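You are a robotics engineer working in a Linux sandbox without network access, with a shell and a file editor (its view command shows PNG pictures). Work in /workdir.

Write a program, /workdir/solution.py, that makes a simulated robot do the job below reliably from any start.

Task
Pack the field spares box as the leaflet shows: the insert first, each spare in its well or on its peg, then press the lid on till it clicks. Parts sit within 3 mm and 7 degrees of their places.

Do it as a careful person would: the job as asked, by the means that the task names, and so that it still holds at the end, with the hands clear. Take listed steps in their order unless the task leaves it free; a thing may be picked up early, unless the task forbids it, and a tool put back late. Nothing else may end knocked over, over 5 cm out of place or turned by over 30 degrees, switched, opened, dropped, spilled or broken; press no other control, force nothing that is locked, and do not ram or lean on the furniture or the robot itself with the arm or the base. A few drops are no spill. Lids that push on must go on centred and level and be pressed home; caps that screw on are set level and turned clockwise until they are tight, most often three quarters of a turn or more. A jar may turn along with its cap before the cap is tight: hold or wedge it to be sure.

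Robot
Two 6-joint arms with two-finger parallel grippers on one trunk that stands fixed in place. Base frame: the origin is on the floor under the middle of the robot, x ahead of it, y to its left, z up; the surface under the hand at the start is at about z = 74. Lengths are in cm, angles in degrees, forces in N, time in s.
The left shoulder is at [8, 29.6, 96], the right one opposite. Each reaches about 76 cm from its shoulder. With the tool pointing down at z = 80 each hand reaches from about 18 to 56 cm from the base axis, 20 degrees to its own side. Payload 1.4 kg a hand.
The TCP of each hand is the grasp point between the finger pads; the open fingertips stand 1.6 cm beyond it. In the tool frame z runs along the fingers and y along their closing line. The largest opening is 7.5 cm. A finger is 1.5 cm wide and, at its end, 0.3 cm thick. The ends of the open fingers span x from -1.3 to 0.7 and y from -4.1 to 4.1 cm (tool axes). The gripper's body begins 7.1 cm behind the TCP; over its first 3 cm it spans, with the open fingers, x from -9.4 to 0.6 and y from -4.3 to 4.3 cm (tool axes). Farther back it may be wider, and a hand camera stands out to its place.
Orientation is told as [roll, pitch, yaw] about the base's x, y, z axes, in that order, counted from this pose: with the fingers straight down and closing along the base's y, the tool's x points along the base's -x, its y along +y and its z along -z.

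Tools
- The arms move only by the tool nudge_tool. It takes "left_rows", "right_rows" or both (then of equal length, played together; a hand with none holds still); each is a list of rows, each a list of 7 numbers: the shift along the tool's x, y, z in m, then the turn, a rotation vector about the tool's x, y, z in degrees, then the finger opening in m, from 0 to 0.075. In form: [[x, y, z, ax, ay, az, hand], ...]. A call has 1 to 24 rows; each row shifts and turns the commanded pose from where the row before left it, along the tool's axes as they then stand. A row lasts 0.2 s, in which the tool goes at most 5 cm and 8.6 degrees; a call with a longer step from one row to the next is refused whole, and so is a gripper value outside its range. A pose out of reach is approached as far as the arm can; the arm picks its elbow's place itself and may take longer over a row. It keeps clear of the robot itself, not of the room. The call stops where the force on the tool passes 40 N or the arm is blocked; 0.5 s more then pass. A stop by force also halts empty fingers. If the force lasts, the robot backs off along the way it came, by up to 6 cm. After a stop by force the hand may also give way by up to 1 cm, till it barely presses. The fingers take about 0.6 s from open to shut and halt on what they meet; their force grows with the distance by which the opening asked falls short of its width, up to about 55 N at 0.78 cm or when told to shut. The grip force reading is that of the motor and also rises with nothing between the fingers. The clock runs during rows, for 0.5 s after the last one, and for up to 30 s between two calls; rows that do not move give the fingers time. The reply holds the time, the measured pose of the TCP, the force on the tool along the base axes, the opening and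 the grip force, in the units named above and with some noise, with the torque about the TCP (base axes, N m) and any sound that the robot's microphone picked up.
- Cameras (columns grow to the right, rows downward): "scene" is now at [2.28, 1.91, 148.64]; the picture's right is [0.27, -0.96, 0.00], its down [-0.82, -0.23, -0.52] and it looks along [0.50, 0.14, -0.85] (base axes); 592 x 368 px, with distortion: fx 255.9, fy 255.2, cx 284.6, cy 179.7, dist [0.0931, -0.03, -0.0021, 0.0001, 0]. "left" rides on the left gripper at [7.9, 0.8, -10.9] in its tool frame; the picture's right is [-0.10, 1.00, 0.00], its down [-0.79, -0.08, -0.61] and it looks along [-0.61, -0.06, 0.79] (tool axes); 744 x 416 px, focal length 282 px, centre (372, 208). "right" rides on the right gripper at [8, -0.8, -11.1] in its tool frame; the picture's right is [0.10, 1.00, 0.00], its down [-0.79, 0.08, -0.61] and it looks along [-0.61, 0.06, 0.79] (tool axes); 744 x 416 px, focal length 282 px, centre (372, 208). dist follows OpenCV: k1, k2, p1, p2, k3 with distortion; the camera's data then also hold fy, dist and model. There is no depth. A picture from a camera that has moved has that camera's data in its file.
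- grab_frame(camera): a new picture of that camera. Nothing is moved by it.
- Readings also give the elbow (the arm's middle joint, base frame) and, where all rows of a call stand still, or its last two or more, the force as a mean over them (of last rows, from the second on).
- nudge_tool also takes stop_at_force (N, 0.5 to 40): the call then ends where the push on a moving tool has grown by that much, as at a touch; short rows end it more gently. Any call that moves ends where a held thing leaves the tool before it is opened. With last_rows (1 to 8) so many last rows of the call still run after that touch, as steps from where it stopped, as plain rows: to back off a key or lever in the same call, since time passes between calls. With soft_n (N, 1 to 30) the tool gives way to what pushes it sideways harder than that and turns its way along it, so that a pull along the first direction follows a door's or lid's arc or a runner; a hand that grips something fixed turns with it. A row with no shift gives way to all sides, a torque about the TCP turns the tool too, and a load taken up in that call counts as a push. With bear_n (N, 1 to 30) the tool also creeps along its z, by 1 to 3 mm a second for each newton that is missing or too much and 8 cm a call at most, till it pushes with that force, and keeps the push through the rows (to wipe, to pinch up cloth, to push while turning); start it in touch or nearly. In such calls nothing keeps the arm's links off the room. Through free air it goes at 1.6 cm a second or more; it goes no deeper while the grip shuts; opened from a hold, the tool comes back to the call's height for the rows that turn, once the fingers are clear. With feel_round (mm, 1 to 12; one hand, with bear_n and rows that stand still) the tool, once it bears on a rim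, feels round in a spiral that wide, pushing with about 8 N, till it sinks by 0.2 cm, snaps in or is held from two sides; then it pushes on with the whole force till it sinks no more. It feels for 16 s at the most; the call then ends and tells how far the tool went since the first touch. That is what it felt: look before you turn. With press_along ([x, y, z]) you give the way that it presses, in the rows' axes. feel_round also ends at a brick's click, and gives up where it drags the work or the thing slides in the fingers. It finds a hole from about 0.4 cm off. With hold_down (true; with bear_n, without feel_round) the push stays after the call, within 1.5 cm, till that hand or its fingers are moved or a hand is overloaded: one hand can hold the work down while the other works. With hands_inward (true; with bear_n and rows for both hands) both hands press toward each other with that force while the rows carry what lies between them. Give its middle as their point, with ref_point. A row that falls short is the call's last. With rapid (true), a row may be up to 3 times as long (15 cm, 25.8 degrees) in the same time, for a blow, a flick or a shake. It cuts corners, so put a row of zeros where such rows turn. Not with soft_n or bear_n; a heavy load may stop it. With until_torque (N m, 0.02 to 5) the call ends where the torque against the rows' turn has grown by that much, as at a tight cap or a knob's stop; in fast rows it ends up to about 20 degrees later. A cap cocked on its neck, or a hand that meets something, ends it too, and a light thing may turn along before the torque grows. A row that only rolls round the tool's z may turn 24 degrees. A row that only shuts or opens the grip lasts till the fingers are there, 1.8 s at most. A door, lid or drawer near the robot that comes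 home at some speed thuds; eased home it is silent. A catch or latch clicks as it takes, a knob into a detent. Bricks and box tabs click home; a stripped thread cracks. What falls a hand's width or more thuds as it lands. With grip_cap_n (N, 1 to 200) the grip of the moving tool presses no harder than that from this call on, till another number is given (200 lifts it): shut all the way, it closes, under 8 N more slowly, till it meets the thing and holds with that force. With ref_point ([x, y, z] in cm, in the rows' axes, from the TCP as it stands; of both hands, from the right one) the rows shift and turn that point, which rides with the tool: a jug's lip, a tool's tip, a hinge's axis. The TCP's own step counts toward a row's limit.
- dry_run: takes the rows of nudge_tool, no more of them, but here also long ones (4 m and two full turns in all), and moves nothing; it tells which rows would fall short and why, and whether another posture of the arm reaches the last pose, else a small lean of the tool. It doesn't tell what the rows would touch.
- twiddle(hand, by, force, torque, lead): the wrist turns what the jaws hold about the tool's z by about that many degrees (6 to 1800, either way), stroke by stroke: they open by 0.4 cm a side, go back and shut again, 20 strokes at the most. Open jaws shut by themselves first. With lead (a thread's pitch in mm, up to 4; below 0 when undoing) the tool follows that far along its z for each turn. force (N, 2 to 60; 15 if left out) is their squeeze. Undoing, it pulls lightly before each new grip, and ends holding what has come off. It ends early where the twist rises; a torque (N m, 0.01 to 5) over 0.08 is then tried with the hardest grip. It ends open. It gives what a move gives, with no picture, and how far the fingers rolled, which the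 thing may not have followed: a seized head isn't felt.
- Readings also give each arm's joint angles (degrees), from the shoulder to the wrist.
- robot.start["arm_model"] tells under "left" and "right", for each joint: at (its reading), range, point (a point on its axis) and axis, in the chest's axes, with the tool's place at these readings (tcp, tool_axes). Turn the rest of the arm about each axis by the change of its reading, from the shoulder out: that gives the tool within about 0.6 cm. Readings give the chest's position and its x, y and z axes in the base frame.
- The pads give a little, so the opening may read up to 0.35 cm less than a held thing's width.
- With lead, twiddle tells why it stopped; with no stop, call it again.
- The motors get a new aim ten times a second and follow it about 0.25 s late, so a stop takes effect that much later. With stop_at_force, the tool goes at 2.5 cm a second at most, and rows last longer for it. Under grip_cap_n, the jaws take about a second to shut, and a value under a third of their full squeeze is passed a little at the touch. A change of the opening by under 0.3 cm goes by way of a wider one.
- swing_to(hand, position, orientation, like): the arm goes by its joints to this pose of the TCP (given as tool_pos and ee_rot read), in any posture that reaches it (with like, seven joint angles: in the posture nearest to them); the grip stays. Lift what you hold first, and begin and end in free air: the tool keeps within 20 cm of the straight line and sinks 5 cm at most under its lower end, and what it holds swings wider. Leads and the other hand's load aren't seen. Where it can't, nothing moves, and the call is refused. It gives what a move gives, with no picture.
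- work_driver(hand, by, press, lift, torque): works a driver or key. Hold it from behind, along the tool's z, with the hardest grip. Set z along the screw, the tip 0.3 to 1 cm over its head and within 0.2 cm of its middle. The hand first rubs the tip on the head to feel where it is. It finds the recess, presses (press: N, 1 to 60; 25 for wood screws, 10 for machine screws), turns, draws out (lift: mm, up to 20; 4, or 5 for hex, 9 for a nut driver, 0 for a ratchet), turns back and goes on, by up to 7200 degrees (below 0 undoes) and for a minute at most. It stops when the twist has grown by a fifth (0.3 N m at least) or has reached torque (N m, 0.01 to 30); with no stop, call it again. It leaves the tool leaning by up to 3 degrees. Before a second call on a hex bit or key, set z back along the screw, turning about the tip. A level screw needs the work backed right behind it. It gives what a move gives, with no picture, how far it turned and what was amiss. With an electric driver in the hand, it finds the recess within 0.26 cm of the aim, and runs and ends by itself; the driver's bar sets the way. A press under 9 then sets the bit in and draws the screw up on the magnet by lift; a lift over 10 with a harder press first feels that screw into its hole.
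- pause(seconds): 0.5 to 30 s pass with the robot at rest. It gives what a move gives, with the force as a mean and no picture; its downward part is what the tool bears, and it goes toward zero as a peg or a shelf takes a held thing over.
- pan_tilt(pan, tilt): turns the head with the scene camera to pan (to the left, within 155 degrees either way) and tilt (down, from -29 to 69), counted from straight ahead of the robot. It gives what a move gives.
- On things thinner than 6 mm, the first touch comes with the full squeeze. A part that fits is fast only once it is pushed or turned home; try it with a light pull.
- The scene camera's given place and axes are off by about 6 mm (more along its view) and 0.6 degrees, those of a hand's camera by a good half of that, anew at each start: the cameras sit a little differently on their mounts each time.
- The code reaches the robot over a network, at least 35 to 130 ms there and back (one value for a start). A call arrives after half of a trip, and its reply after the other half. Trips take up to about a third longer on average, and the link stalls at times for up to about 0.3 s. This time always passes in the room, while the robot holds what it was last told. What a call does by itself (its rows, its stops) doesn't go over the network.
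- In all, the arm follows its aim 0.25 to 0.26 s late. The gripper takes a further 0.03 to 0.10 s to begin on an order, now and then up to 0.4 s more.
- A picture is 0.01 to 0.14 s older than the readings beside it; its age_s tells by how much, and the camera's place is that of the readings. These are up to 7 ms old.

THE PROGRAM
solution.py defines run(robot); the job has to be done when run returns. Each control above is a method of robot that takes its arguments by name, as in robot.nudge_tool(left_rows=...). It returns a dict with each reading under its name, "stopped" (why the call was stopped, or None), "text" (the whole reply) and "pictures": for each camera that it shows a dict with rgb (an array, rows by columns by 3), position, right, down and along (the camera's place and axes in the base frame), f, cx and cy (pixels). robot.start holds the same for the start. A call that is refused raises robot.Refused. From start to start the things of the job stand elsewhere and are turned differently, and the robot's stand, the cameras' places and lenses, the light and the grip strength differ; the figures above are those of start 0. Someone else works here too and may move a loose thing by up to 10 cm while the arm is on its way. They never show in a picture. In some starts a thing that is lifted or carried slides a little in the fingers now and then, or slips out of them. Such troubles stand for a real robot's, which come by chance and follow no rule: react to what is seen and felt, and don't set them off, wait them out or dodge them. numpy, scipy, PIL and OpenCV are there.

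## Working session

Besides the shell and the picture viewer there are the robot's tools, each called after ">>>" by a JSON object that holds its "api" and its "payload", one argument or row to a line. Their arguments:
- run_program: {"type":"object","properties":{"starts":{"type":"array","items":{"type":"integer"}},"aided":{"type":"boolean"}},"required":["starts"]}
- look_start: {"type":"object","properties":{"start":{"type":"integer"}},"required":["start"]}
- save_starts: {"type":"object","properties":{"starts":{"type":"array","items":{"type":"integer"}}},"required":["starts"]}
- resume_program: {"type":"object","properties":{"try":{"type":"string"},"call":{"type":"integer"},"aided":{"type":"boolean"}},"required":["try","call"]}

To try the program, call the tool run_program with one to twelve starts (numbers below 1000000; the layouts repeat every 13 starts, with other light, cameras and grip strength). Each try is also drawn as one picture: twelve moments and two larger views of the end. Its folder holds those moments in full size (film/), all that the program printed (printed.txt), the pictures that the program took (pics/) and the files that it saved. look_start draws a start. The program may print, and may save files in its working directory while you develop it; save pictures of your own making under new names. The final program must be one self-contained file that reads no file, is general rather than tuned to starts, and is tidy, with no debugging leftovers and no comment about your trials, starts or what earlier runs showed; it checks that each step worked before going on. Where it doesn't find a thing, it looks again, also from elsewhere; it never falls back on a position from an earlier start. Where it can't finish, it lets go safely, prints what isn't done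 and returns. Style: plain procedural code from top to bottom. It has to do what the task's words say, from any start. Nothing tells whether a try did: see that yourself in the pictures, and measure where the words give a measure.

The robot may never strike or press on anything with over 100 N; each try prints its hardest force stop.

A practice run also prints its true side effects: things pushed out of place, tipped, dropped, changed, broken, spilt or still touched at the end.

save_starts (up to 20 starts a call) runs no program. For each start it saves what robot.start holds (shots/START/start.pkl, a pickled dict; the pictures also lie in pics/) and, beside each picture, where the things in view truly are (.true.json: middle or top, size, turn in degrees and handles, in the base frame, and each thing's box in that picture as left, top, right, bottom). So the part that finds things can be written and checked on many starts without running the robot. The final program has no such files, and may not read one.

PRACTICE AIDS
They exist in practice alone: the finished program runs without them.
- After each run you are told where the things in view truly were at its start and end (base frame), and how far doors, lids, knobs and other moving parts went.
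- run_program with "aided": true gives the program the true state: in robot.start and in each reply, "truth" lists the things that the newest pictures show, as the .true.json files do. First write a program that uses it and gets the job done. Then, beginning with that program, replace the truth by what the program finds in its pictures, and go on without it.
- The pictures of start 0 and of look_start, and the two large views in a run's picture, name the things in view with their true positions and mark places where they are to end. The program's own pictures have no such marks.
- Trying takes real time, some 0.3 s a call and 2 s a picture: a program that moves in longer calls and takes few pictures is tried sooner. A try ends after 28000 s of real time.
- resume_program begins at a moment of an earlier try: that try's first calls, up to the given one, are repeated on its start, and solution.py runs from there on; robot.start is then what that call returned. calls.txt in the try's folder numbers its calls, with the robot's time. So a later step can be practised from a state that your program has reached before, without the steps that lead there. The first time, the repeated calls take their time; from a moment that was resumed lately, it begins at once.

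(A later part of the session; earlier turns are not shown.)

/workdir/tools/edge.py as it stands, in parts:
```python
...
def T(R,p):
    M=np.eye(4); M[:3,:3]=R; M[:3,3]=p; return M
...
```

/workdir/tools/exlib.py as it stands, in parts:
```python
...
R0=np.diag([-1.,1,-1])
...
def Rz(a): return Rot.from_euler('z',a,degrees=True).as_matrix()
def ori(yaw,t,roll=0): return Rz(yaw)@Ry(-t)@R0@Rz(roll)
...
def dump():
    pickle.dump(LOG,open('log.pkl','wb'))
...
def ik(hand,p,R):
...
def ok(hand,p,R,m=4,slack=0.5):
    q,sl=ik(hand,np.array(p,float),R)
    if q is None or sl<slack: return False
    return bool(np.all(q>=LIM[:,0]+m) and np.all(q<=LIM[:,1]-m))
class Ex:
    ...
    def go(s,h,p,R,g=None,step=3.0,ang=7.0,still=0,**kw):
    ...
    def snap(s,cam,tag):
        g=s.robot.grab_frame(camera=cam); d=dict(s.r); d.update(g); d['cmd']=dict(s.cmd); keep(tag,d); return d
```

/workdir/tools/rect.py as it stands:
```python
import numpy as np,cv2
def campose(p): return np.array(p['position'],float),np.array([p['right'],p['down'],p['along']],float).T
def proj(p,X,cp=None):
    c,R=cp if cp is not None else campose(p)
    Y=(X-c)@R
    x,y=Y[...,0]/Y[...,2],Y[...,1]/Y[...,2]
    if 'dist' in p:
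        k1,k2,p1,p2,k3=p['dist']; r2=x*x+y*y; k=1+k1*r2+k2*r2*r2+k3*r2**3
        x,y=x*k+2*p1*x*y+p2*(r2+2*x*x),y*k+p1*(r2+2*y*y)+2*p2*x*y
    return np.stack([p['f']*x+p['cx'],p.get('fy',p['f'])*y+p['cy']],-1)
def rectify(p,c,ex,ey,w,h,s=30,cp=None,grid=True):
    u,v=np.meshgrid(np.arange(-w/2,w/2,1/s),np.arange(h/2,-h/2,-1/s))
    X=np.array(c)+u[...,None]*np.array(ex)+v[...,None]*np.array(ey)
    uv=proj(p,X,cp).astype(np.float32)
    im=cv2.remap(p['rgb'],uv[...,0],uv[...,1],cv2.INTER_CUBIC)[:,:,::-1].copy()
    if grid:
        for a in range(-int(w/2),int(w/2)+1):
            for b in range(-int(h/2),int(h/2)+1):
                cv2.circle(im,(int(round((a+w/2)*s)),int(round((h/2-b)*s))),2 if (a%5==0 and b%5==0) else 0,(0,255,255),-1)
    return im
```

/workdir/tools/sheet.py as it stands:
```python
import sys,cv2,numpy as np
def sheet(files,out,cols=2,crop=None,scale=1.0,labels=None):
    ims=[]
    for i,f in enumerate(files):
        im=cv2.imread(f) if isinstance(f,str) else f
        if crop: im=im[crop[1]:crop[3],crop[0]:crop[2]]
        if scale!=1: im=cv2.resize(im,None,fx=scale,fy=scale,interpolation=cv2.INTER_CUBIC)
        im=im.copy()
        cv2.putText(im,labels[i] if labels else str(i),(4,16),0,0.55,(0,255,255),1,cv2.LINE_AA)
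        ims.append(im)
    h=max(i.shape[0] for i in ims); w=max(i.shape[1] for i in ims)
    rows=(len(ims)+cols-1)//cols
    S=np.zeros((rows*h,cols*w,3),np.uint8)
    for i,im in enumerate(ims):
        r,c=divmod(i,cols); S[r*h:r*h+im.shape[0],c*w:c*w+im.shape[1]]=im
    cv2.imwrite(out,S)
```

View /workdir/view/a.png

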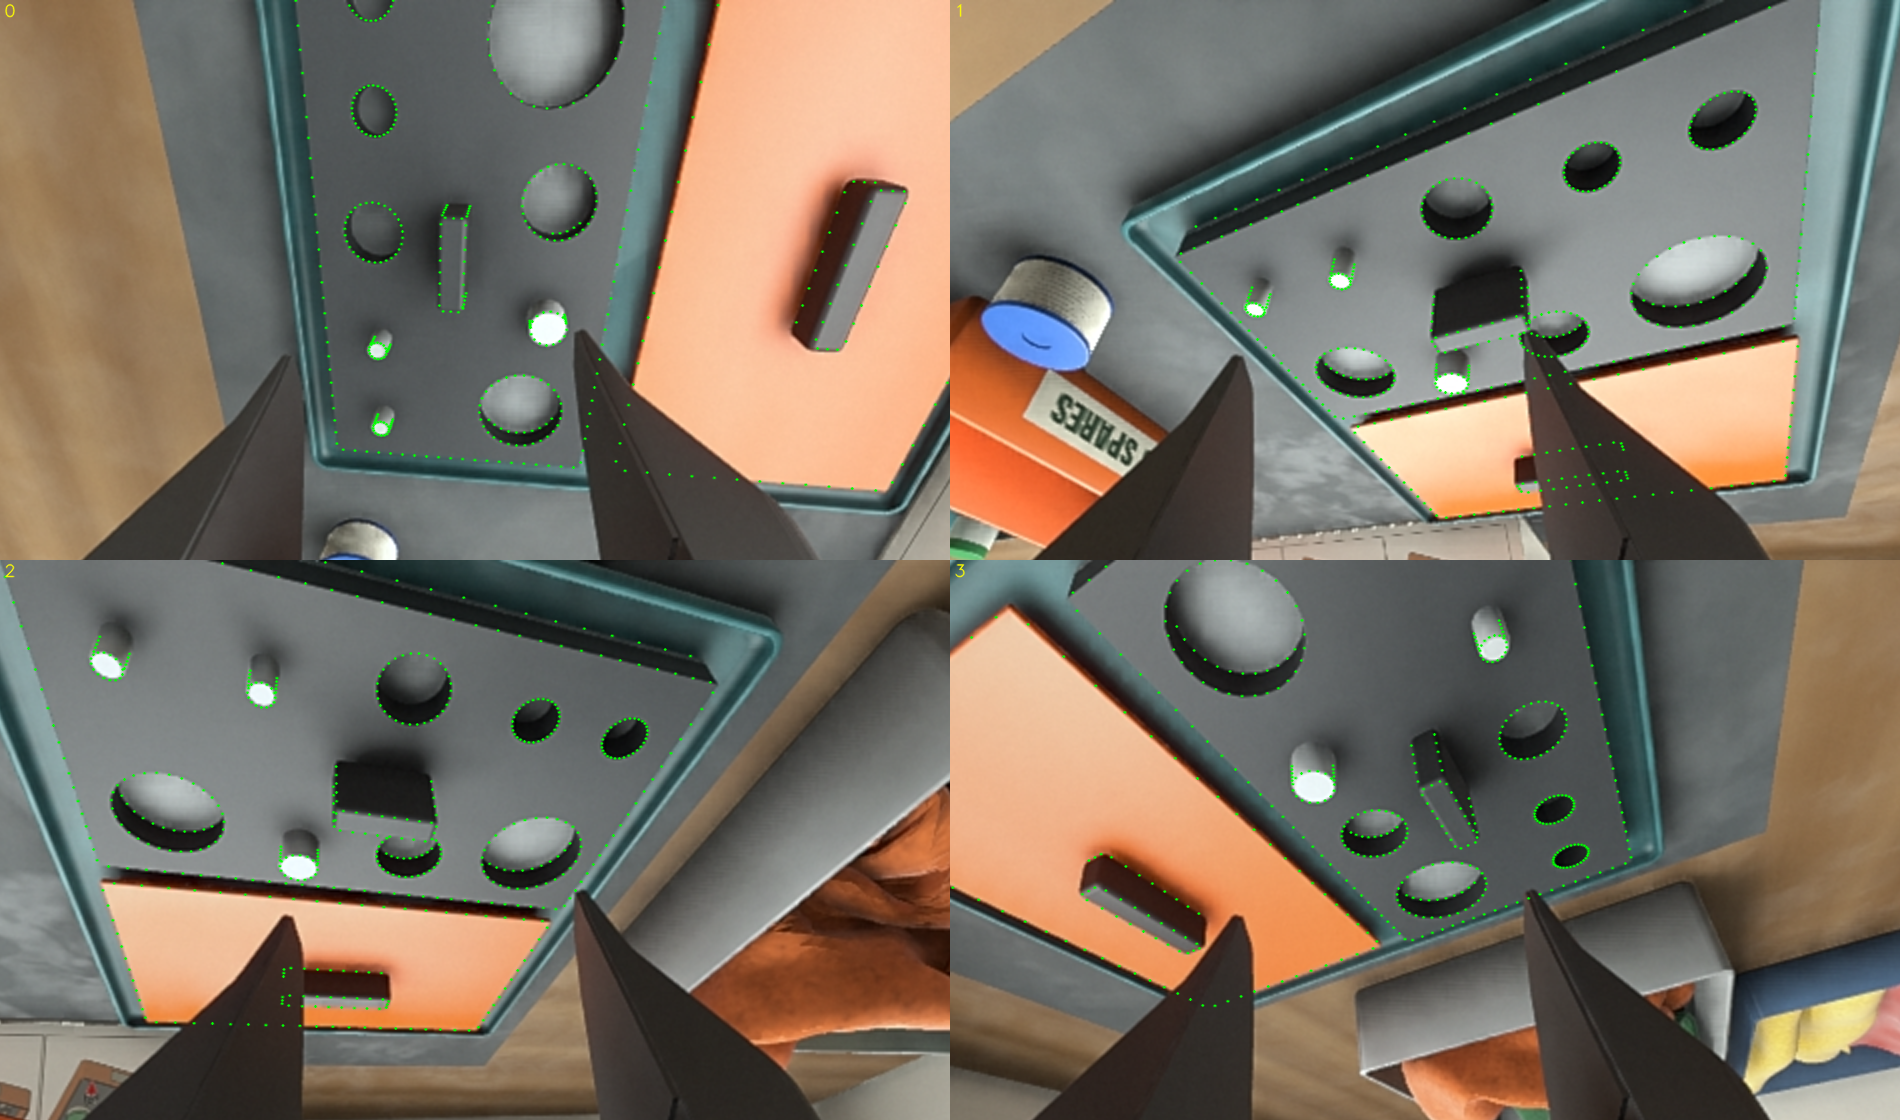

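```bash
cd /workdir; export OMP_NUM_THREADS=1 OPENBLAS_NUM_THREADS=1; python3 tools/ba_ins.py 005_start5 view/ba_005_start1.pkl | tail -2
cat > tools/errfit.py <<'E'
import sys; sys.path.insert(0,'tools')
from edge import *; from kin import ik,R0
def rv(v): return Rot.from_rotvec(np.radians(v)).as_matrix()
def chain(hand,q):
    s=1 if hand=='left' else -1
    ax=np.array([[0,0,-s],[0,1,0],[0,1,0],[0,1,0],[s,0,0],[0,0,s]],float)
    pt=np.array([[6,30*s,96],[8,30*s,96],[8,30*s,122.4],[32.5,30*s,128.4],[32.5,30*s,121],[32.5,30*s,121]],float)
    d=np.array(q)-[0,0,90,90,90,0]
    M=np.eye(4); Ms=[];A=[];P=[]
    for j in range(6):
        A.append(M[:3,:3]@ax[j]); P.append(M[:3,:3]@pt[j]+M[:3,3])
        D=rv(ax[j]*d[j]); M=M@T(D,pt[j]-D@pt[j]); Ms.append(M)
    return M@T(R0,[28.1,30*s,104.37]),np.array(A),np.array(P),Ms
def load(run):
    g,o,Ro,V=pickle.load(open(f'view/ba_{run}.pkl','rb'))
    L=[r for t,r in pickle.load(open(f'runs/{run}/log.pkl','rb')) if t=='ins']
    D=[]
    for (cp0,cp,q,cmd),r in zip(V,L):
        q=np.delete(np.array(q),2)
        D.append(dict(q=q,rep=T(Ro@cp0[1],Ro@cp0[0]+o),true=T(Ro@cp[1],Ro@cp[0]+o),qc=np.delete(ik('left',*cmd)[0],2),tool=T(Rot.from_euler('xyz',r['left_ee_rot'],degrees=True).as_matrix()@R0,r['left_tool_pos'])))
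    return D,o
if __name__=='__main__':
  for run in sys.argv[1:]:
    D,o=load(run)
    for d in D:
        X=np.linalg.inv(d['tool'])@d['rep']
        tt=d['true']@np.linalg.inv(X)
        print(d['q'].round(0),'tcp err',(tt[:3,3]-d['tool'][:3,3]).round(2),'rot',np.degrees(Rot.from_matrix(tt[:3,:3]@d['tool'][:3,:3].T).as_rotvec()).round(2), 'fk',(chain('left',d['q'])[0][:3,3]-d['tool'][:3,3]).round(2)) if d is D[0] or run==sys.argv[1] else None
    print(X)
E
python3 tools/errfit.py 005_start1 005_start5 | cut -c1-120
```

```text
med res [0.24 0.27 0.28 0.29 0.27 0.25 0.21 0.23 0.3  0.19 0.22 0.2  0.22 0.2  0.3  0.28 0.23 0.25 0.35 0.33 0.23 0.22 0.38 0.2  0.15 0.28 0.22 0.26 0.28 0.22]
{'W': 20.1, 'H': 11.762, 'top': 1.491, 'w0x': -6.993, 'w0y': 2.539, 'w0r': 2.138, 'w1x': -1.8, 'w1y': 3.335, 'w1r': 1.335, 'w2x': 7.172, 'w2y': 2.744, 'w2r': 1.828, 'w3x': -8.003, 'w3y': -3.413, 'w3r': 0.766, 'w4x': -4.598, 'w4y': -3.419, 'w4r': 0.771, 'w5x': -0.405, 'w5y': -3.618, 'w5r': 1.129, 'floor': 0.456, 'p0x': 2.602, 'p0y': 3.383, 'p0r': 0.721, 'p0h': 2.82, 'p1x': 4.011, 'p1y': -3.378, 'p1r': 0.394, 'p1h': 2.812, 'p2x': 7.805, 'p2y': -3.372, 'p2r': 0.391, 'p2h': 2.793, 'rx': -0.004, 'ry': -0.286, 'rw': 3.254, 'rh': 0.892, 'rt': 4.0, 'lx': -0.001, 'ly': 13.853, 'lW': 20.97, 'lH': 12.68, 'ltop': 0.905, 'hx': 0.025, 'hy': 0.034, 'hw': 5.738, 'hh': 1.015, 'ht': 2.644, 'f': 281.407, 'cx': 371.545, 'cy': 206.788, 'k1': -0.003}
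[ -14.   33.   87.   54.   93. -106.] tcp err [ 0.47 -0.37  0.5 ] rot [ 1.8   0.61 -4.18] fk [ 0.01  0.02 -0.01]
[ -11.   54.   53.   77.   97. -102.] tcp err [ 0.81 -0.35  0.42] rot [ 1.15  0.15 -4.73] fk [-0.01  0.02  0.01]
[-10.  54.  56.  75.  96. -88.] tcp err [ 0.66 -0.18  0.49] rot [ 1.28  0.53 -4.84] fk [-0.03 -0.   -0.  ]
[-10.  52.  63.  66.  95. -85.] tcp err [ 0.56 -0.22  0.37] rot [ 1.51  0.73 -4.71] fk [ 0.03  0.04 -0.01]
[ -32.   44.   72.   66.   65. -100.] tcp err [ 0.4   0.03 -0.05] rot [ 2.13 -0.56 -4.29] fk [ 0.01 -0.03 -0.01]
[ -5.  44.  66.  65. 102. -69.] tcp err [ 0.56 -0.28  0.62] rot [ 1.68  1.14 -4.69] fk [-0.03 -0.01  0.03]
[-11.  52.  56.  72.  94. -71.] tcp err [ 0.65 -0.03  0.55] rot [ 1.69  0.45 -4.55] fk [-0.01  0.01 -0.01]
[-29.  41.  86.  47.  57. -83.] tcp err [ 0.21 -0.07 -0.07] rot [ 2.66 -0.56 -3.87] fk [-0.04  0.01 -0.04]
[-12.  45.  74.  54.  92. -72.] tcp err [ 0.46 -0.14  0.55] rot [ 1.78  0.73 -4.47] fk [ 0.   -0.01 -0.05]
[-25.  29.  89.  54.  76. -78.] tcp err [0.23 0.06 0.25] rot [ 2.45  0.49 -4.09] fk [0.02 0.02 0.01]
[-15.  43.  63.  71.  83. -73.] tcp err [ 0.57 -0.13  0.35] rot [ 1.75 -0.07 -4.8 ] fk [ 0.   -0.01  0.02]
[-18.  39.  87.  44.  82. -63.] tcp err [ 0.24 -0.08  0.33] rot [ 2.45  0.65 -4.46] fk [-0.02 -0.02 -0.05]
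[-19.  41.  74.  56.  80. -63.] tcp err [ 0.38 -0.08  0.39] rot [ 2.46  0.25 -4.41] fk [-0.01 -0.01 -0.02]
[ -5.  58.  44.  79. 100. -48.] tcp err [ 0.64 -0.02  0.59] rot [ 1.17  0.71 -4.78] fk [-0.02  0.06 -0.01]
[-26.  40.  83.  51.  68. -58.] tcp err [0.07 0.09 0.03] rot [ 2.46  0.07 -4.1 ] fk [-0.02 -0.05 -0.05]
[-26.  45.  70.  59.  66. -56.] tcp err [0.2  0.02 0.03] rot [ 2.54 -0.44 -4.46] fk [0.   0.03 0.02]
[-22.  39.  84.  48.  71. -37.] tcp err [-0.13  0.28  0.03] rot [ 2.25  0.03 -4.12] fk [ 0.01 -0.03  0.02]
[-22.  26.  99.  35.  76. -20.] tcp err [-0.39  0.2   0.1 ] rot [ 2.69  0.56 -3.65] fk [ 0.02 -0.01  0.03]
[-30.  17. 114.  25.  69. -24.] tcp err [-0.4   0.06 -0.08] rot [ 3.09  0.62 -3.04] fk [ 0.04 -0.04  0.  ]
[-13.  28. 104.  21.  96.   3.] tcp err [-0.54  0.01  0.41] rot [ 2.82  1.47 -3.47] fk [ 0.01 -0.    0.01]
[-18.  36.  88.  35.  94.   5.] tcp err [-0.54 -0.03  0.34] rot [ 2.46  1.45 -3.81] fk [-0.   -0.04  0.02]
[-25.  36.  81.  47.  81.   2.] tcp err [-0.51  0.12  0.02] rot [ 2.38  0.82 -3.78] fk [ 0.01 -0.06 -0.02]
[-14.  14. 122.  15.  93.  12.] tcp err [-0.76  0.08  0.23] rot [ 2.74  1.55 -3.31] fk [ 0.   -0.03  0.  ]
[-21.  38.  81.  47.  84.  16.] tcp err [-0.49 -0.11  0.13] rot [ 2.29  0.63 -4.37] fk [0.01 0.   0.02]
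[-21.  37.  79.  56.  86.  28.] tcp err [-0.64 -0.05  0.05] rot [ 1.53  0.7  -4.52] fk [ 0.03 -0.02 -0.03]
[ -8.  42.  81.  45. 115.  54.] tcp err [-0.73 -0.33  0.46] rot [ 1.67  2.31 -3.84] fk [-0.02  0.04  0.01]
[-11.  47.  69.  54. 111.  59.] tcp err [-0.7  -0.52  0.41] rot [ 1.63  1.87 -4.28] fk [-0.02  0.01 -0.02]
[-12.  55.  52.  69. 109.  61.] tcp err [-0.52 -0.58  0.45] rot [ 1.17  1.47 -4.66] fk [-0.04  0.   -0.04]
[-16.  50.  67.  61. 110.  75.] tcp err [-0.65 -0.8   0.3 ] rot [ 0.71  1.84 -4.72] fk [ 0.03 -0.04 -0.02]
[-21.  41.  70.  62.  94.  72.] tcp err [-0.68 -0.65  0.07] rot [ 1.58  0.95 -4.58] fk [0.03 0.   0.04]
[[ -0.1   -0.79  -0.61   8.05]
 [  1.    -0.08  -0.06   0.83]
 [ -0.    -0.61   0.79 -11.1 ]
 [  0.     0.     0.     1.  ]]
[ -12.   31.   91.   53.   93. -104.] tcp err [-0.03 -0.4   0.03] rot [1.32 2.57 0.26] fk [ 0.03  0.02 -0.01]
[[ -0.1   -0.79  -0.61   8.07]
 [  1.    -0.08  -0.06   0.81]
 [ -0.    -0.61   0.79 -11.1 ]
 [  0.     0.     0.     1.  ]]
```

```bash
cd /workdir; cat > tools/errfit2.py <<'E'
import sys; sys.path.insert(0,'tools')
from errfit import *
def grav(hand,q):
    tool,A,P,Ms=chain(hand,q)
    s=1 if hand=='left' else -1
    com=[(1,[8,30*s,109],1.5),(2,[20,30*s,127],1.0),(3,[32.5,30*s,123],.47),(4,[32.5,30*s,119],.4),(5,[32,30*s,113],.6)]
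    tau=np.zeros(6)
    for k,c,m in com:
        c=(Ms[k]@[*c,1])[:3]
        for j in range(k+1): tau[j]+=A[j]@np.cross(c-P[j],[0,0,-9.81*m])/100
    return tau
def qfine(hand,d): return np.delete(ik(hand,d['tool'][:3,3],d['tool'][:3,:3])[0],2)
for run in sys.argv[1:]:
    D,o=load(run)
    X=np.linalg.inv(D[0]['tool'])@D[0]['rep']
    for d in D: d['q']=qfine('left',d); d['tau']=grav('left',d['q']); d['e']=np.clip((d['qc']-d['q'])/.3,-1,1)
    names=dict(off=6,mount=6,obj=3,comp=4,play=6,gain=6,base=6,sin=12)
    sig=dict(off=5,mount=.5,obj=.3,comp=1,play=1,gain=2,base=2,sin=2)
    for use in (['off','mount','obj'],['off','mount','obj','comp'],['off','mount','obj','comp','play'],['off','mount','obj','comp','play','gain'],['off','mount','obj','comp','play','base'],['off','mount','obj','comp','play','sin']):
        def unpack(x):
            p={k:np.zeros(n) for k,n in names.items()}; i=0
            for k in use: p[k]=x[i:i+names[k]]; i+=names[k]
            return p
        def res(x,prior=True):
            p=unpack(x); out=[]
            W=T(Rz(p['obj'][2]),o+[*p['obj'][:2]/4,0])@T(np.eye(3),-o)
            for d in D:
                q=d['q']+p['off']+np.r_[0,p['comp'],0]*d['tau']+p['play']*d['e']+p['gain']*np.radians(d['q']-[0,40,70,60,90,0])+p['sin'][:6]*np.sin(np.radians(d['q']))+p['sin'][6:]*np.cos(np.radians(d['q']))
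                M=T(rv(p['base'][3:]),p['base'][:3])@chain('left',q)[0]@X@T(rv(p['mount'][3:]),p['mount'][:3])
                tr=W@d['true']
                a=np.linalg.inv(X)[:,3]
                out.append(np.r_[((M-tr)@a)[:3]/0.03,np.degrees(Rot.from_matrix(M[:3,:3]@tr[:3,:3].T).as_rotvec())/0.15])
            out=np.array(out)
            if not prior: return out*[.03,.03,.03,.15,.15,.15]
            return np.r_[out.ravel(),np.concatenate([p[k]/sig[k] for k in use])]
        x=least_squares(res,np.zeros(sum(names[k] for k in use)),loss='soft_l1',max_nfev=12).x
        p=unpack(x); print(run,'rms',res(x,False).std(0)); print('    ',' '.join(f'{k} {p[k].round(2)}' for k in use))
E
export OMP_NUM_THREADS=1 OPENBLAS_NUM_THREADS=1; time python3 tools/errfit2.py 005_start1 005_start5
```

```text
005_start1 rms [0.06 0.08 0.09 0.09 0.16 0.17]
     off [ 1.06 -0.64  0.97 -0.17  1.46 -2.28] mount [ 0.61  0.06 -0.32  0.25 -0.78  1.12] obj [-0.36 -0.01 -0.29]
005_start1 rms [0.06 0.08 0.09 0.1  0.15 0.17]
     off [ 1.06 -0.63  0.43 -0.05  1.48 -2.3 ] mount [ 0.61  0.02 -0.29  0.22 -0.77  1.09] obj [-0.22  0.05 -0.28] comp [ 0.01  0.07  0.2  -0.01]
005_start1 rms [0.09 0.07 0.08 0.21 0.27 0.43]
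     off [ 0.96 -0.07  0.01  0.06  1.   -1.25] mount [ 0.55  0.13 -0.36  0.34 -0.46  1.06] obj [-0.04  0.02  0.83] comp [-0.02  0.09  0.08 -0.04] play [-0.12 -0.1  -0.01  0.03 -0.05 -0.46]
005_start1 rms [0.09 0.06 0.08 0.19 0.24 0.58]
     off [ 0.88 -0.06  0.02  0.07  1.   -1.22] mount [ 0.54  0.15 -0.36  0.32 -0.44  1.04] obj [-0.02  0.    0.83] comp [-0.02  0.1   0.04 -0.02] play [-0.13 -0.11 -0.01  0.03 -0.07 -0.45] gain [-0.25  0.07 -0.03 -0.03  0.01  0.56]
005_start1 rms [0.06 0.05 0.06 0.14 0.19 0.42]
     off [ 0.34 -0.23  0.03 -0.41  1.58 -2.16] mount [ 0.7   0.12 -0.33  0.23 -1.07  1.56] obj [-0.01  0.04  0.07] comp [0.01 0.15 0.12 0.22] play [-0.16 -0.08  0.02  0.04  0.01  0.45] base [ 0.06 -0.19  0.1   0.03 -0.13 -0.39]
005_start1 rms [0.08 0.07 0.06 0.19 0.26 0.48]
     off [ 0.62 -0.08  0.02  0.03  0.85 -1.17] mount [ 0.53  0.08 -0.32  0.24 -0.43  0.99] obj [ 0.02 -0.05  0.77] comp [-0.02  0.08  0.06 -0.02] play [-0.12 -0.07  0.01  0.02 -0.07 -0.43] sin [-0.21  0.06  0.06 -0.01  0.82  0.38  0.58 -0.13  0.04  0.07 -0.03 -0.57]
005_start5 rms [0.05 0.09 0.09 0.15 0.18 0.17]
     off [ 0.83 -0.14  0.45  2.15  1.55  0.94] mount [ 0.15  0.22 -0.02  0.59 -0.08 -0.03] obj [-3.92  0.01  0.17]
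005_start5 rms [0.05 0.09 0.08 0.15 0.17 0.16]
     off [1.   0.29 0.96 2.5  1.58 0.51] mount [ 0.08  0.14  0.05  0.53  0.09 -0.33] obj [-3.08 -0.25 -0.1 ] comp [-0.01 -0.26  0.51  0.12]
005_start5 rms [0.05 0.07 0.08 0.24 0.2  0.15]
     off [ 0.76  0.22 -0.02  0.53  1.    0.18] mount [ 0.09  0.34 -0.01  0.72  0.02 -0.23] obj [-0.64  0.17 -0.39] comp [-0.    0.04  0.2  -0.1 ] play [-0.18 -0.11  0.01  0.01  0.08 -0.06]
005_start5 rms [0.05 0.05 0.04 0.14 0.17 0.14]
     off [ 0.77  0.29 -0.23  2.25  1.55  0.26] mount [ 0.08  0.45 -0.18  0.58  0.03 -0.27] obj [-1.81 -0.13 -0.43] comp [ 0.08 -0.16  0.2  -0.05] play [-0.18 -0.11  0.   -0.01 -0.05 -0.09] gain [-0.67 -0.78  0.02 -0.08  0.1  -0.01]
005_start5 rms [0.04 0.04 0.04 0.12 0.15 0.08]
     off [ 0.31  0.23 -0.68  1.93  1.84  0.75] mount [ 0.13  0.17  0.1   0.5  -0.07 -0.1 ] obj [-0.    0.   -0.01] comp [0.03 0.16 0.45 1.01] play [-0.18 -0.1   0.01 -0.01 -0.03 -0.04] base [ 0.95 -0.33  0.4  -0.24 -0.28 -0.56]
005_start5 rms [0.05 0.05 0.05 0.2  0.13 0.12]
     off [ 0.49  0.32 -0.12  1.23  0.82  0.17] mount [ 0.1   0.47 -0.15  0.71 -0.06 -0.28] obj [-1.15 -0.04 -0.47] comp [ 0.08 -0.29  0.28 -0.11] play [-0.2  -0.11 -0.01  0.02 -0.04 -0.13] sin [-0.6  -0.23  0.08  0.95  0.79 -0.08  0.34  0.6  -0.39  0.81 -0.2   0.27]
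real	0m38.222s
user	0m38.065s
sys	0m0.132s
```

```bash
cd /workdir; python3 - <<'E'
s=open('tools/errfit2.py').read()
s=s.replace("x=least_squares(res,np.zeros(sum(names[k] for k in use)),loss='soft_l1',max_nfev=12).x","""x=np.zeros(sum(names[k] for k in use))
        for it in range(3):
            r=res(x); J=np.array([(res(x+1e-4*e)-r)/1e-4 for e in np.eye(len(x))]).T; x=x-np.linalg.lstsq(J,r,rcond=None)[0]""")
s=s.replace("for use in (['off','mount','obj'],['off','mount','obj','comp'],['off','mount','obj','comp','play'],['off','mount','obj','comp','play','gain'],['off','mount','obj','comp','play','base'],['off','mount','obj','comp','play','sin']):","B=['off','mount','obj','play']\n    for use in (B,B+['comp'],B+['base'],B+['comp','base'],B+['comp','gain'],B+['comp','base','sin']):")
s=s.replace("obj=.3,comp=1","obj=.15,comp=.3")
open('tools/errfit2.py','w').write(s)
E
export OMP_NUM_THREADS=1 OPENBLAS_NUM_THREADS=1; time python3 tools/errfit2.py 005_start1 005_start5
```

```text
005_start1 rms [0.05 0.05 0.06 0.09 0.17 0.13]
     off [ 1.03 -0.37  0.87 -0.35  1.46 -3.82] mount [ 0.31  0.18 -0.39  0.25  0.03 -0.02] obj [-0.06  0.11 -0.4 ] play [-0.15 -0.1  -0.04  0.01  0.01 -0.02]
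005_start1 rms [0.05 0.05 0.06 0.09 0.15 0.12]
     off [ 1.05 -1.07  0.26 -0.28  1.5  -3.73] mount [ 0.31  0.12 -0.34  0.22  0.03 -0.02] obj [-0.14  0.06 -0.34] play [-0.15 -0.11 -0.02  0.01 -0.01 -0.03] comp [0.06 0.12 0.26 0.04]
005_start1 rms [0.05 0.04 0.03 0.09 0.16 0.1 ]
     off [ 0.12  0.39  0.95 -0.87  1.96 -3.95] mount [ 0.3   0.13 -0.34  0.27  0.04 -0.01] obj [-0.    0.   -0.01] play [-0.16 -0.06 -0.    0.05 -0.02 -0.01] base [ 0.61 -1.16  0.61 -0.46 -0.48 -0.47]
005_start1 rms [0.04 0.04 0.03 0.08 0.13 0.09]
     off [-0.06 -0.24 -0.29 -0.34  2.06 -3.95] mount [ 0.3   0.1  -0.3   0.22  0.02 -0.02] obj [-0.    0.   -0.01] play [-0.16 -0.06  0.01  0.02 -0.02 -0.01] comp [0.06 0.19 0.37 0.48] base [ 1.05 -1.09  0.27 -0.44 -0.79 -0.66]
005_start1 rms [0.05 0.04 0.05 0.09 0.14 0.12]
     off [ 1.02 -3.1   1.71 -0.34  1.5  -3.76] mount [ 0.31  0.12 -0.34  0.18  0.02 -0.03] obj [-0.14  0.07 -0.36] play [-0.15 -0.11  0.    0.04 -0.01 -0.03] comp [ 0.26 -0.16  0.35 -0.06] gain [-0.08 -1.5  -0.24 -0.28 -0.15 -0.01]
005_start1 rms [0.04 0.04 0.03 0.09 0.13 0.08]
     off [-1.21  0.96 -1.29  0.07  1.3  -3.93] mount [ 0.3   0.1  -0.28  0.12  0.02 -0.02] obj [-0.    0.   -0.01] play [-0.16 -0.06  0.02  0.02 -0.02  0.  ] comp [-0.16  0.31  0.42 -0.01] base [ 2.02 -0.6  -0.09 -0.17 -1.43 -0.93] sin [-0.35  1.92  0.37 -0.35  0.73 -0.03  0.83  0.41  0.31  0.17  0.81 -0.04]
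005_start5 rms [0.06 0.06 0.04 0.16 0.19 0.1 ]
     off [ 1.07  0.63 -0.65  2.33  1.54  0.54] mount [ 0.16  0.3  -0.05  0.65 -0.12 -0.14] obj [-2.11 -0.48 -0.47] play [-0.18 -0.1   0.   -0.06  0.   -0.06]
005_start5 rms [0.05 0.05 0.04 0.16 0.2  0.1 ]
     off [ 1.07  1.06 -2.51  2.81  1.62  0.52] mount [ 0.16  0.19  0.06  0.54 -0.18 -0.19] obj [-1.39 -0.26 -0.5 ] play [-0.19 -0.1   0.02 -0.08 -0.01 -0.06] comp [-0.    0.18  0.89 -0.08]
005_start5 rms [0.04 0.04 0.04 0.12 0.16 0.1 ]
     off [ 0.66 -0.1   0.45  1.57  1.8   0.75] mount [ 0.13  0.24  0.02  0.59 -0.04 -0.08] obj [-0.  0. -0.] play [-0.18 -0.09 -0.    0.   -0.02 -0.05] base [ 0.01 -0.68  0.69 -0.42  0.42 -0.18]
005_start5 rms [0.04 0.04 0.04 0.12 0.15 0.09]
     off [ 0.59 -0.54 -0.45  2.07  1.86  0.75] mount [ 0.13  0.2   0.06  0.54 -0.06 -0.1 ] obj [-0.  0. -0.] play [-0.18 -0.09  0.01 -0.02 -0.02 -0.04] comp [0.04 0.1  0.42 0.33] base [ 0.2  -0.68  0.44 -0.42  0.28 -0.27]
005_start5 rms [0.05 0.04 0.05 0.13 0.19 0.15]
     off [ 0.81 -0.08 -3.2   2.96  1.62  0.62] mount [ 0.15  0.29 -0.04  0.46 -0.15 -0.16] obj [-0.86 -0.12 -0.42] play [-0.17 -0.1   0.03 -0.   -0.02 -0.12] comp [ 0.16  0.22 -0.22 -0.01] gain [-0.93 -1.02  0.22 -0.75 -0.29  0.02]
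005_start5 rms [0.03 0.03 0.04 0.12 0.13 0.08]
     off [-2.68 -0.47 -0.62  2.22  1.28  0.74] mount [ 0.14  0.2   0.08  0.45 -0.08 -0.11] obj [-0.    0.   -0.01] play [-0.17 -0.09  0.01 -0.01 -0.02 -0.04] comp [0.01 0.04 0.29 0.03] base [ 1.06 -0.37  0.06 -0.24 -0.2  -0.17] sin [-1.08  0.54  0.22 -0.05  0.59 -0.01  3.24  0.34  0.11  0.6   0.58  0.03]
real	0m13.266s
user	0m13.154s
sys	0m0.096s
```

```bash
cd /workdir; cat > ex4.py <<'E'
def run(robot):
    e=Ex(robot)
    T=[t for t in robot.start['truth'] if 'size' in t]
    box=[t for t in T if t['name']=='field spares box'][0]
    def boxd(p):
        q=Rz(-box['yaw'])@(p-box['centre']); return np.linalg.norm(np.maximum(abs(q[:2])-[10.5,6.3],0))
    parts=[t for t in T if max(t['size'])<5]
    e.go('left',[36,45,95],ori(0,15)); e.go('right',[36,-45,95],ori(0,15))
    C=np.array([7.9,0.8,-10.9])
    for h in ('left','right'):
        s=1 if h=='left' else -1
        C=np.array([7.9,0.8*s,-10.9])
        for t in parts:
            c=np.array(t['centre'])
            az=np.degrees(np.arctan2(c[1]-30*s,c[0]-6))
            for tt,d,up in ((60,7.5,3.6),(30,7,10),(0,3.5,14.5)):
                for dy in (0,-20,20,-40,40,-60,60):
                    R=ori(az+dy,tt); u=Rz(az+dy)[:,0]
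                    cam=np.r_[c[:2]-u[:2]*d,76+up]; p=cam-R@C
                    hi=p+[0,0,8]
                    oth=[np.linalg.norm(np.array(o['centre'][:2])-cam[:2]) for o in parts if o is not t]
                    if ok(h,p,R,4,1) and ok(h,hi,R,4,0.5) and min(boxd(cam),boxd(p),boxd((p+cam)/2))>7 and (min(oth)>4 or tt<50):
                        e.go(h,hi,R); e.go(h,p+[0,0,1],R,still=1); e.snap(h,t['name']+str(tt)); e.go(h,hi,R); break
        e.go(h,[36,45*s,95],ori(0,15))
    for g in (0.075,0.05,0.025,0.0):
        e.go('left',[36,45,95],ori(0,15),g=g,still=5); e.snap('left','g'); 
        e.go('right',[36,-45,95],ori(0,15),g=g,still=5); e.snap('right','g')
    e.go('right',[36,-45,95],ori(0,15),g=.075)
    for roll in (90,-90):
        R=ori(-70,85,roll)
        if ok('left',[28,-8,85],R) : break
    print(roll,e.go('left',[28,8,95],ori(-60,45,roll/2)),e.go('left',[28,-8,88],R))
    for p,t in (([34,-12,98],0),([31,-12,98],10),([35,-8,97],0)):
        e.go('right',[36,-30,100],ori(0,5)); e.go('right',p,ori(20,t),still=1); e.snap('right','finger')
    e.go('left',[28,-8,88],R,g=.075,still=5); e.snap('right','finger')
    e.go('left',[28,-8,88],ori(-70,85,0),g=.075,still=5); e.snap('right','finger')
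    e.go('left',[28,-8,88],ori(-70,85,0),g=.0,still=5); e.snap('right','finger')
    dump()
E
cat tools/exlib.py ex4.py > solution.py
```

```text
(no output)
```

>>> {"api": "run_program", "payload": {
  "starts": [1,5],
  "aided": true
}}

```text
start 1: the program ran to its end; ended at 141 s after 114 calls; force stops 0; side effects: none; picture: runs/006_start1/film.png
truly, at the start (base frame, cm): field spares box middle [54.1, 15.2, 76.9], turned 177.0 degrees; moulded insert middle [51.0, 44.5, 76.4], turned -90.0 degrees; starter cord reel middle [45.6, 26.3, 75.5], turned 80.0 degrees; fuel filter middle [38.9, 26.3, 75.8], turned 1.0 degrees; fuel filter middle [41.9, -15.3, 75.8], turned -98.0 degrees; mixing oil shot middle [53.3, -23.3, 76.0], turned -173.0 degrees; gear grease pot middle [62.9, -10.3, 76.0], turned 8.0 degrees; fuel primer middle [54.1, -9.2, 75.9], turned -64.0 degrees; rim sprocket middle [40.6, 1.8, 74.6], turned 12.0 degrees; long cover nut middle [33.6, -5.4, 74.8], turned 55.0 degrees; long cover nut middle [70.6, 2.7, 74.8], turned -105.0 degrees; spares box lid middle [64.9, 44.5, 75.7], turned -90.0 degrees; orange t-shirt middle [53.1, 67.4, 77.6], its own corners (two of the hem, then the upper outer ends) [[45.3, 72.0, 74.6], [62.2, 72.7, 74.7], [58.3, 68.7, 74.6], [50.5, 66.8, 74.5]], the middle of its top edge [62.0, 63.9, 75.7], 18% lying open; lid tray middle [58.0, 44.5, 74.6], turned -90.0 degrees
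truly, at the end (base frame, cm): field spares box middle [54.1, 15.2, 76.9], turned 177.0 degrees; moulded insert middle [51.0, 44.5, 76.4], turned -90.0 degrees; starter cord reel middle [45.6, 26.3, 75.5], turned 80.0 degrees; fuel filter middle [38.9, 26.3, 75.8], turned 1.0 degrees; fuel filter middle [41.9, -15.3, 75.8], turned -98.0 degrees; mixing oil shot middle [53.3, -23.3, 76.0], turned -173.0 degrees; gear grease pot middle [62.9, -10.3, 76.0], turned 8.0 degrees; fuel primer middle [49.3, -10.7, 75.9], turned -66.0 degrees; rim sprocket middle [40.6, 1.8, 74.6], turned 12.0 degrees; long cover nut middle [33.6, -5.4, 74.8], turned 55.0 degrees; long cover nut middle [70.6, 2.7, 74.8], turned -105.0 degrees; spares box lid middle [64.9, 44.5, 75.7], turned -90.0 degrees; picking tray middle [54.5, -7.5, 74.6], turned -90.0 degrees
NOT REACHABLE left [28. -8. 88.] (array([ 45.64,  43.  ,   0.  , 146.44, -93.95,  65.73,  87.74]), np.float64(30.87709354760955))
-90 True False
NOT REACHABLE left [28. -8. 88.] (array([ 45.64,  43.  ,   0.  , 146.44, -93.95,  65.73,  87.74]), np.float64(30.87709354760955))
NOT REACHABLE left [28. -8. 88.] (array([ 54.16,  29.23,   0.  , 151.11, -85.14,  74.22,  -1.42]), np.float64(32.81619741292904))
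NOT REACHABLE left [28. -8. 88.] (array([ 54.16,  29.23,   0.  , 151.11, -85.14,  74.22,  -1.42]), np.float64(32.81619741292904))

start 5: the program ran to its end; ended at 139 s after 107 calls; force stops 0; side effects: none; picture: runs/006_start5/film.png
truly, at the start (base frame, cm): field spares box middle [38.7, 17.2, 76.9], turned 32.0 degrees; moulded insert middle [50.0, 43.3, 76.4], turned -94.0 degrees; starter cord reel middle [49.8, -22.6, 75.5], turned 124.0 degrees; fuel filter middle [54.2, 11.9, 75.8], turned -134.0 degrees; fuel filter middle [46.5, -10.9, 76.2], turned 21.0 degrees; mixing oil shot middle [58.7, 5.0, 76.0], turned 38.0 degrees; gear grease pot middle [33.0, 2.2, 75.6], turned 180.0 degrees; fuel primer middle [51.6, -8.2, 75.9], turned 22.0 degrees; rim sprocket middle [67.1, 8.6, 74.6], turned -28.0 degrees; long cover nut middle [68.8, -17.8, 74.8], turned -168.0 degrees; long cover nut middle [44.0, -21.5, 74.8], turned -8.0 degrees; spares box lid middle [63.9, 42.3, 75.7], turned -94.0 degrees; lid tray middle [57.0, 42.8, 74.6], turned -94.0 degrees; picking tray middle [54.5, -7.5, 74.6], turned -90.0 degrees
truly, at the end (base frame, cm): field spares box middle [38.7, 17.2, 76.9], turned 32.0 degrees; moulded insert middle [50.0, 43.3, 76.4], turned -94.0 degrees; starter cord reel middle [49.8, -22.6, 75.5], turned 124.0 degrees; fuel filter middle [54.2, 11.9, 75.8], turned -134.0 degrees; fuel filter middle [46.5, -10.9, 76.2], turned 21.0 degrees; mixing oil shot middle [58.7, 5.0, 76.0], turned 38.0 degrees; gear grease pot middle [33.0, 2.2, 75.6], turned 180.0 degrees; fuel primer middle [51.6, -8.2, 75.9], turned 22.0 degrees; rim sprocket middle [67.1, 8.6, 74.6], turned -28.0 degrees; long cover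 nut middle [68.8, -17.8, 74.8], turned -168.0 degrees; long cover nut middle [44.0, -21.5, 74.8], turned -8.0 degrees; spares box lid middle [63.9, 42.3, 75.7], turned -94.0 degrees; picking tray middle [54.5, -7.5, 74.6], turned -90.0 degrees
NOT REACHABLE left [28. -8. 88.] (array([ 45.64,  43.  ,   0.  , 146.44, -93.95,  65.73,  87.74]), np.float64(30.87709354760955))
-90 True False
NOT REACHABLE left [28. -8. 88.] (array([ 45.64,  43.  ,   0.  , 146.44, -93.95,  65.73,  87.74]), np.float64(30.87709354760955))
NOT REACHABLE left [28. -8. 88.] (array([ 54.16,  29.23,   0.  , 151.11, -85.14,  74.22,  -1.42]), np.float64(32.81619741292904))
NOT REACHABLE left [28. -8. 88.] (array([ 54.16,  29.23,   0.  , 151.11, -85.14,  74.22,  -1.42]), np.float64(32.81619741292904))
```

```bash
cd /workdir; python3 - <<'E'
import pickle,sys
sys.path.insert(0,'tools')
from sheet import *; from rect import *
out=[];lab=[]
for run in ('006_start1','006_start5'):
    L=pickle.load(open(f'runs/{run}/log.pkl','rb'))
    last=None
    for i,(t,r) in enumerate(L):
        pr=[x['centre'] for x in r.get('truth',[]) if x['name']=='fuel primer']
        if pr and pr!=last: print(run,i,t,pr,r.get('right_tool_pos'),r.get('left_tool_pos')); last=pr
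        if t[-1]=='0':
            h,p=list(r['pictures'].items())[0]
            name=t.rstrip('0123456789')
            cs=[np.array(x['centre']) for x in r['truth'] if x['name']==name]
            if not cs: continue
            c=min(cs,key=lambda c:np.linalg.norm(c-p['position']))
            u,v=proj(p,c); d=(c-p['position'])@p['along']; s=int(282/d*3.0)
            M=np.array([[-110/s,0,110+110/s*u],[0,-110/s,110+110/s*v]])
            out.append(cv2.warpAffine(p['rgb'][:,:,::-1],M,(220,220),flags=cv2.INTER_CUBIC)); lab.append(f'{run[-1]}:{i} {h[0]} {t[-2:]}')
sheet(out,'view/a.png',8,labels=lab); print(len(out))
E
```

```text
006_start1 0 start [[54.1, -9.2, 75.9]] [28.38, -42.69, 99.17] [23.09, 49.31, 96.28]
006_start1 8 fuel filter60 [[49.3, -10.7, 75.9]] [47.15, -12.26, 82.44] [36.09, 45.17, 95.23]
006_start5 0 start [[51.6, -8.2, 75.9]] [27.58, -43.3, 96.32] [33.0, 22.0, 99.73]
38
```

View /workdir/view/a.png

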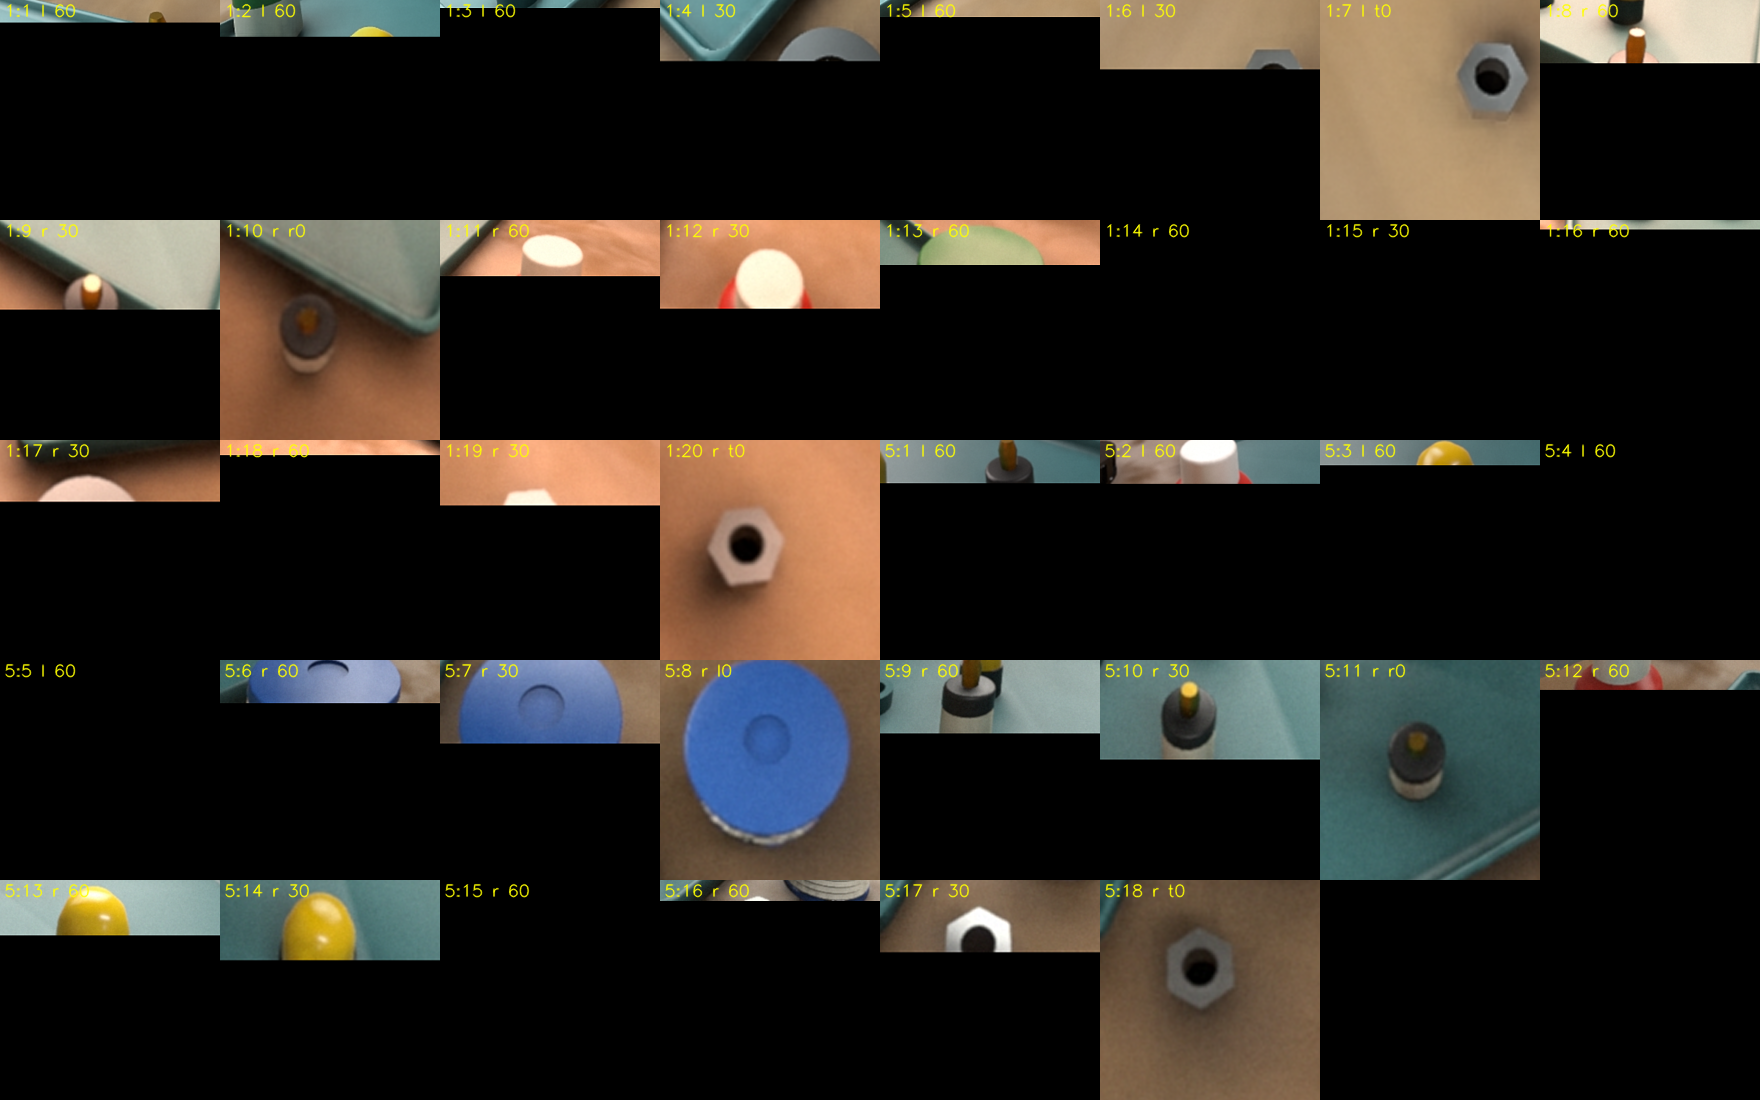

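```bash
cd /workdir; python3 - <<'E'
s=open('ex4.py').read()
s=s.replace("((60,7.5,3.6),(30,7,10),(0,3.5,14.5))","((55,10,3.9),(30,9,9.5),(0,3.5,14.5))")
a=s.index("    for g in (0.075,0.05"); 
s=s[:a]+'''    e.go('left',[42,4,92],ori(-45,0),g=0.0)
    for yaw,g in ((-45,0),(-45,.075),(45,0.075),(45,0.0),(45,0.03)):
        e.go('left',[42,4,92],ori(yaw,0),g=g,still=4)
        R=ori(45,68); cam=np.array([42,4,94.])-Rz(45)[:,0]*24; p=cam-R@np.array([7.9,-0.8,-10.9])
        if not e.go('right',p,R,still=1): e.go('right',p+[3,3,0],R,still=1)
        e.snap('right','finger')
    dump()
'''
open('ex4.py','w').write(s)
E
cat tools/exlib.py ex4.py > solution.py; python3 - <<'E'
exec(open('/workdir/tools/exlib.py').read())
for t in (60,68,75):
  for d in (18,21,24):
    R=ori(45,t); cam=np.array([42,4,94.])-Rz(45)[:,0]*d; p=cam-R@np.array([7.9,-0.8,-10.9]); print(t,d,p,ok('right',p,R),ik('right',p,R)[0])
E
```

```text
60 18 [38.17  1.31 95.39] True [ 43.92   3.58   0.   126.37  -9.94  89.07  -0.54]
60 21 [36.05 -0.82 95.39] True [ 43.81  -2.92   0.   132.91  -9.98  88.97  -0.59]
60 24 [33.93 -2.94 95.39] True [ 43.68  -9.85   0.   138.94  -9.09  88.86  -0.66]
68 18 [37.95  1.08 97.24] True [ 43.86  -0.45   0.   132.82 -20.36  88.94  -0.43]
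68 21 [35.82 -1.04 97.24] True [ 43.73  -7.22   0.   139.05 -19.82  88.83  -0.47]
68 24 [33.7  -3.17 97.24] True [ 43.58 -14.59   0.   144.77 -18.18  88.68  -0.53]
75 18 [37.6   0.73 98.81] True [ 43.79  -3.4    0.   138.38 -29.98  88.83  -0.31]
75 21 [35.48 -1.39 98.81] True [ 43.65 -10.47   0.   144.41 -28.94  88.7   -0.35]
75 24 [33.35 -3.51 98.81] True [ 43.48 -18.32   0.   149.92 -26.6   88.53  -0.39]
```

>>> {"api": "run_program", "payload": {
  "starts": [5],
  "aided": true
}}

```text
start 5: the program ran to its end; ended at 126 s after 97 calls; force stops 0; side effects: none; picture: runs/007_start5/film.png
truly, at the start (base frame, cm): field spares box middle [38.7, 17.2, 76.9], turned 32.0 degrees; moulded insert middle [50.0, 43.3, 76.4], turned -94.0 degrees; starter cord reel middle [49.8, -22.6, 75.5], turned 124.0 degrees; fuel filter middle [54.2, 11.9, 75.8], turned -134.0 degrees; fuel filter middle [46.5, -10.9, 76.2], turned 21.0 degrees; mixing oil shot middle [58.7, 5.0, 76.0], turned 38.0 degrees; gear grease pot middle [33.0, 2.2, 75.6], turned 180.0 degrees; fuel primer middle [51.6, -8.2, 75.9], turned 22.0 degrees; rim sprocket middle [67.1, 8.6, 74.6], turned -28.0 degrees; long cover nut middle [68.8, -17.8, 74.8], turned -168.0 degrees; long cover nut middle [44.0, -21.5, 74.8], turned -8.0 degrees; spares box lid middle [63.9, 42.3, 75.7], turned -94.0 degrees; lid tray middle [57.0, 42.8, 74.6], turned -94.0 degrees; picking tray middle [54.5, -7.5, 74.6], turned -90.0 degrees
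truly, at the end (base frame, cm): field spares box middle [38.7, 17.2, 76.9], turned 32.0 degrees; moulded insert middle [50.0, 43.3, 76.4], turned -94.0 degrees; starter cord reel middle [49.8, -22.6, 75.5], turned 124.0 degrees; fuel filter middle [54.2, 11.9, 75.8], turned -134.0 degrees; gear grease pot middle [33.0, 2.2, 75.6], turned 180.0 degrees; long cover nut middle [68.8, -17.8, 74.8], turned -168.0 degrees; long cover nut middle [44.0, -21.5, 74.8], turned -8.0 degrees; spares box lid middle [63.9, 42.3, 75.7], turned -94.0 degrees; picking tray middle [54.5, -7.5, 74.6], turned -90.0 degrees; field spares leaflet middle [83.0, 18.0, 87.3], turned -90.0 degrees; lid tray middle [57.0, 42.8, 74.6], turned -94.0 degrees
NOT REACHABLE left [42.  4. 92.] (array([36.66, 57.2 ,  0.  , 33.43, 89.37, 90.  , -8.34]), np.float64(0.7581538195760871))
NOT REACHABLE left [42.  4. 92.] (array([36.66, 57.2 ,  0.  , 33.43, 89.37, 90.  , -8.34]), np.float64(0.7581538195760871))
NOT REACHABLE left [42.  4. 92.] (array([36.66, 57.2 ,  0.  , 33.43, 89.37, 90.  , -8.34]), np.float64(0.7581538195760871))
```

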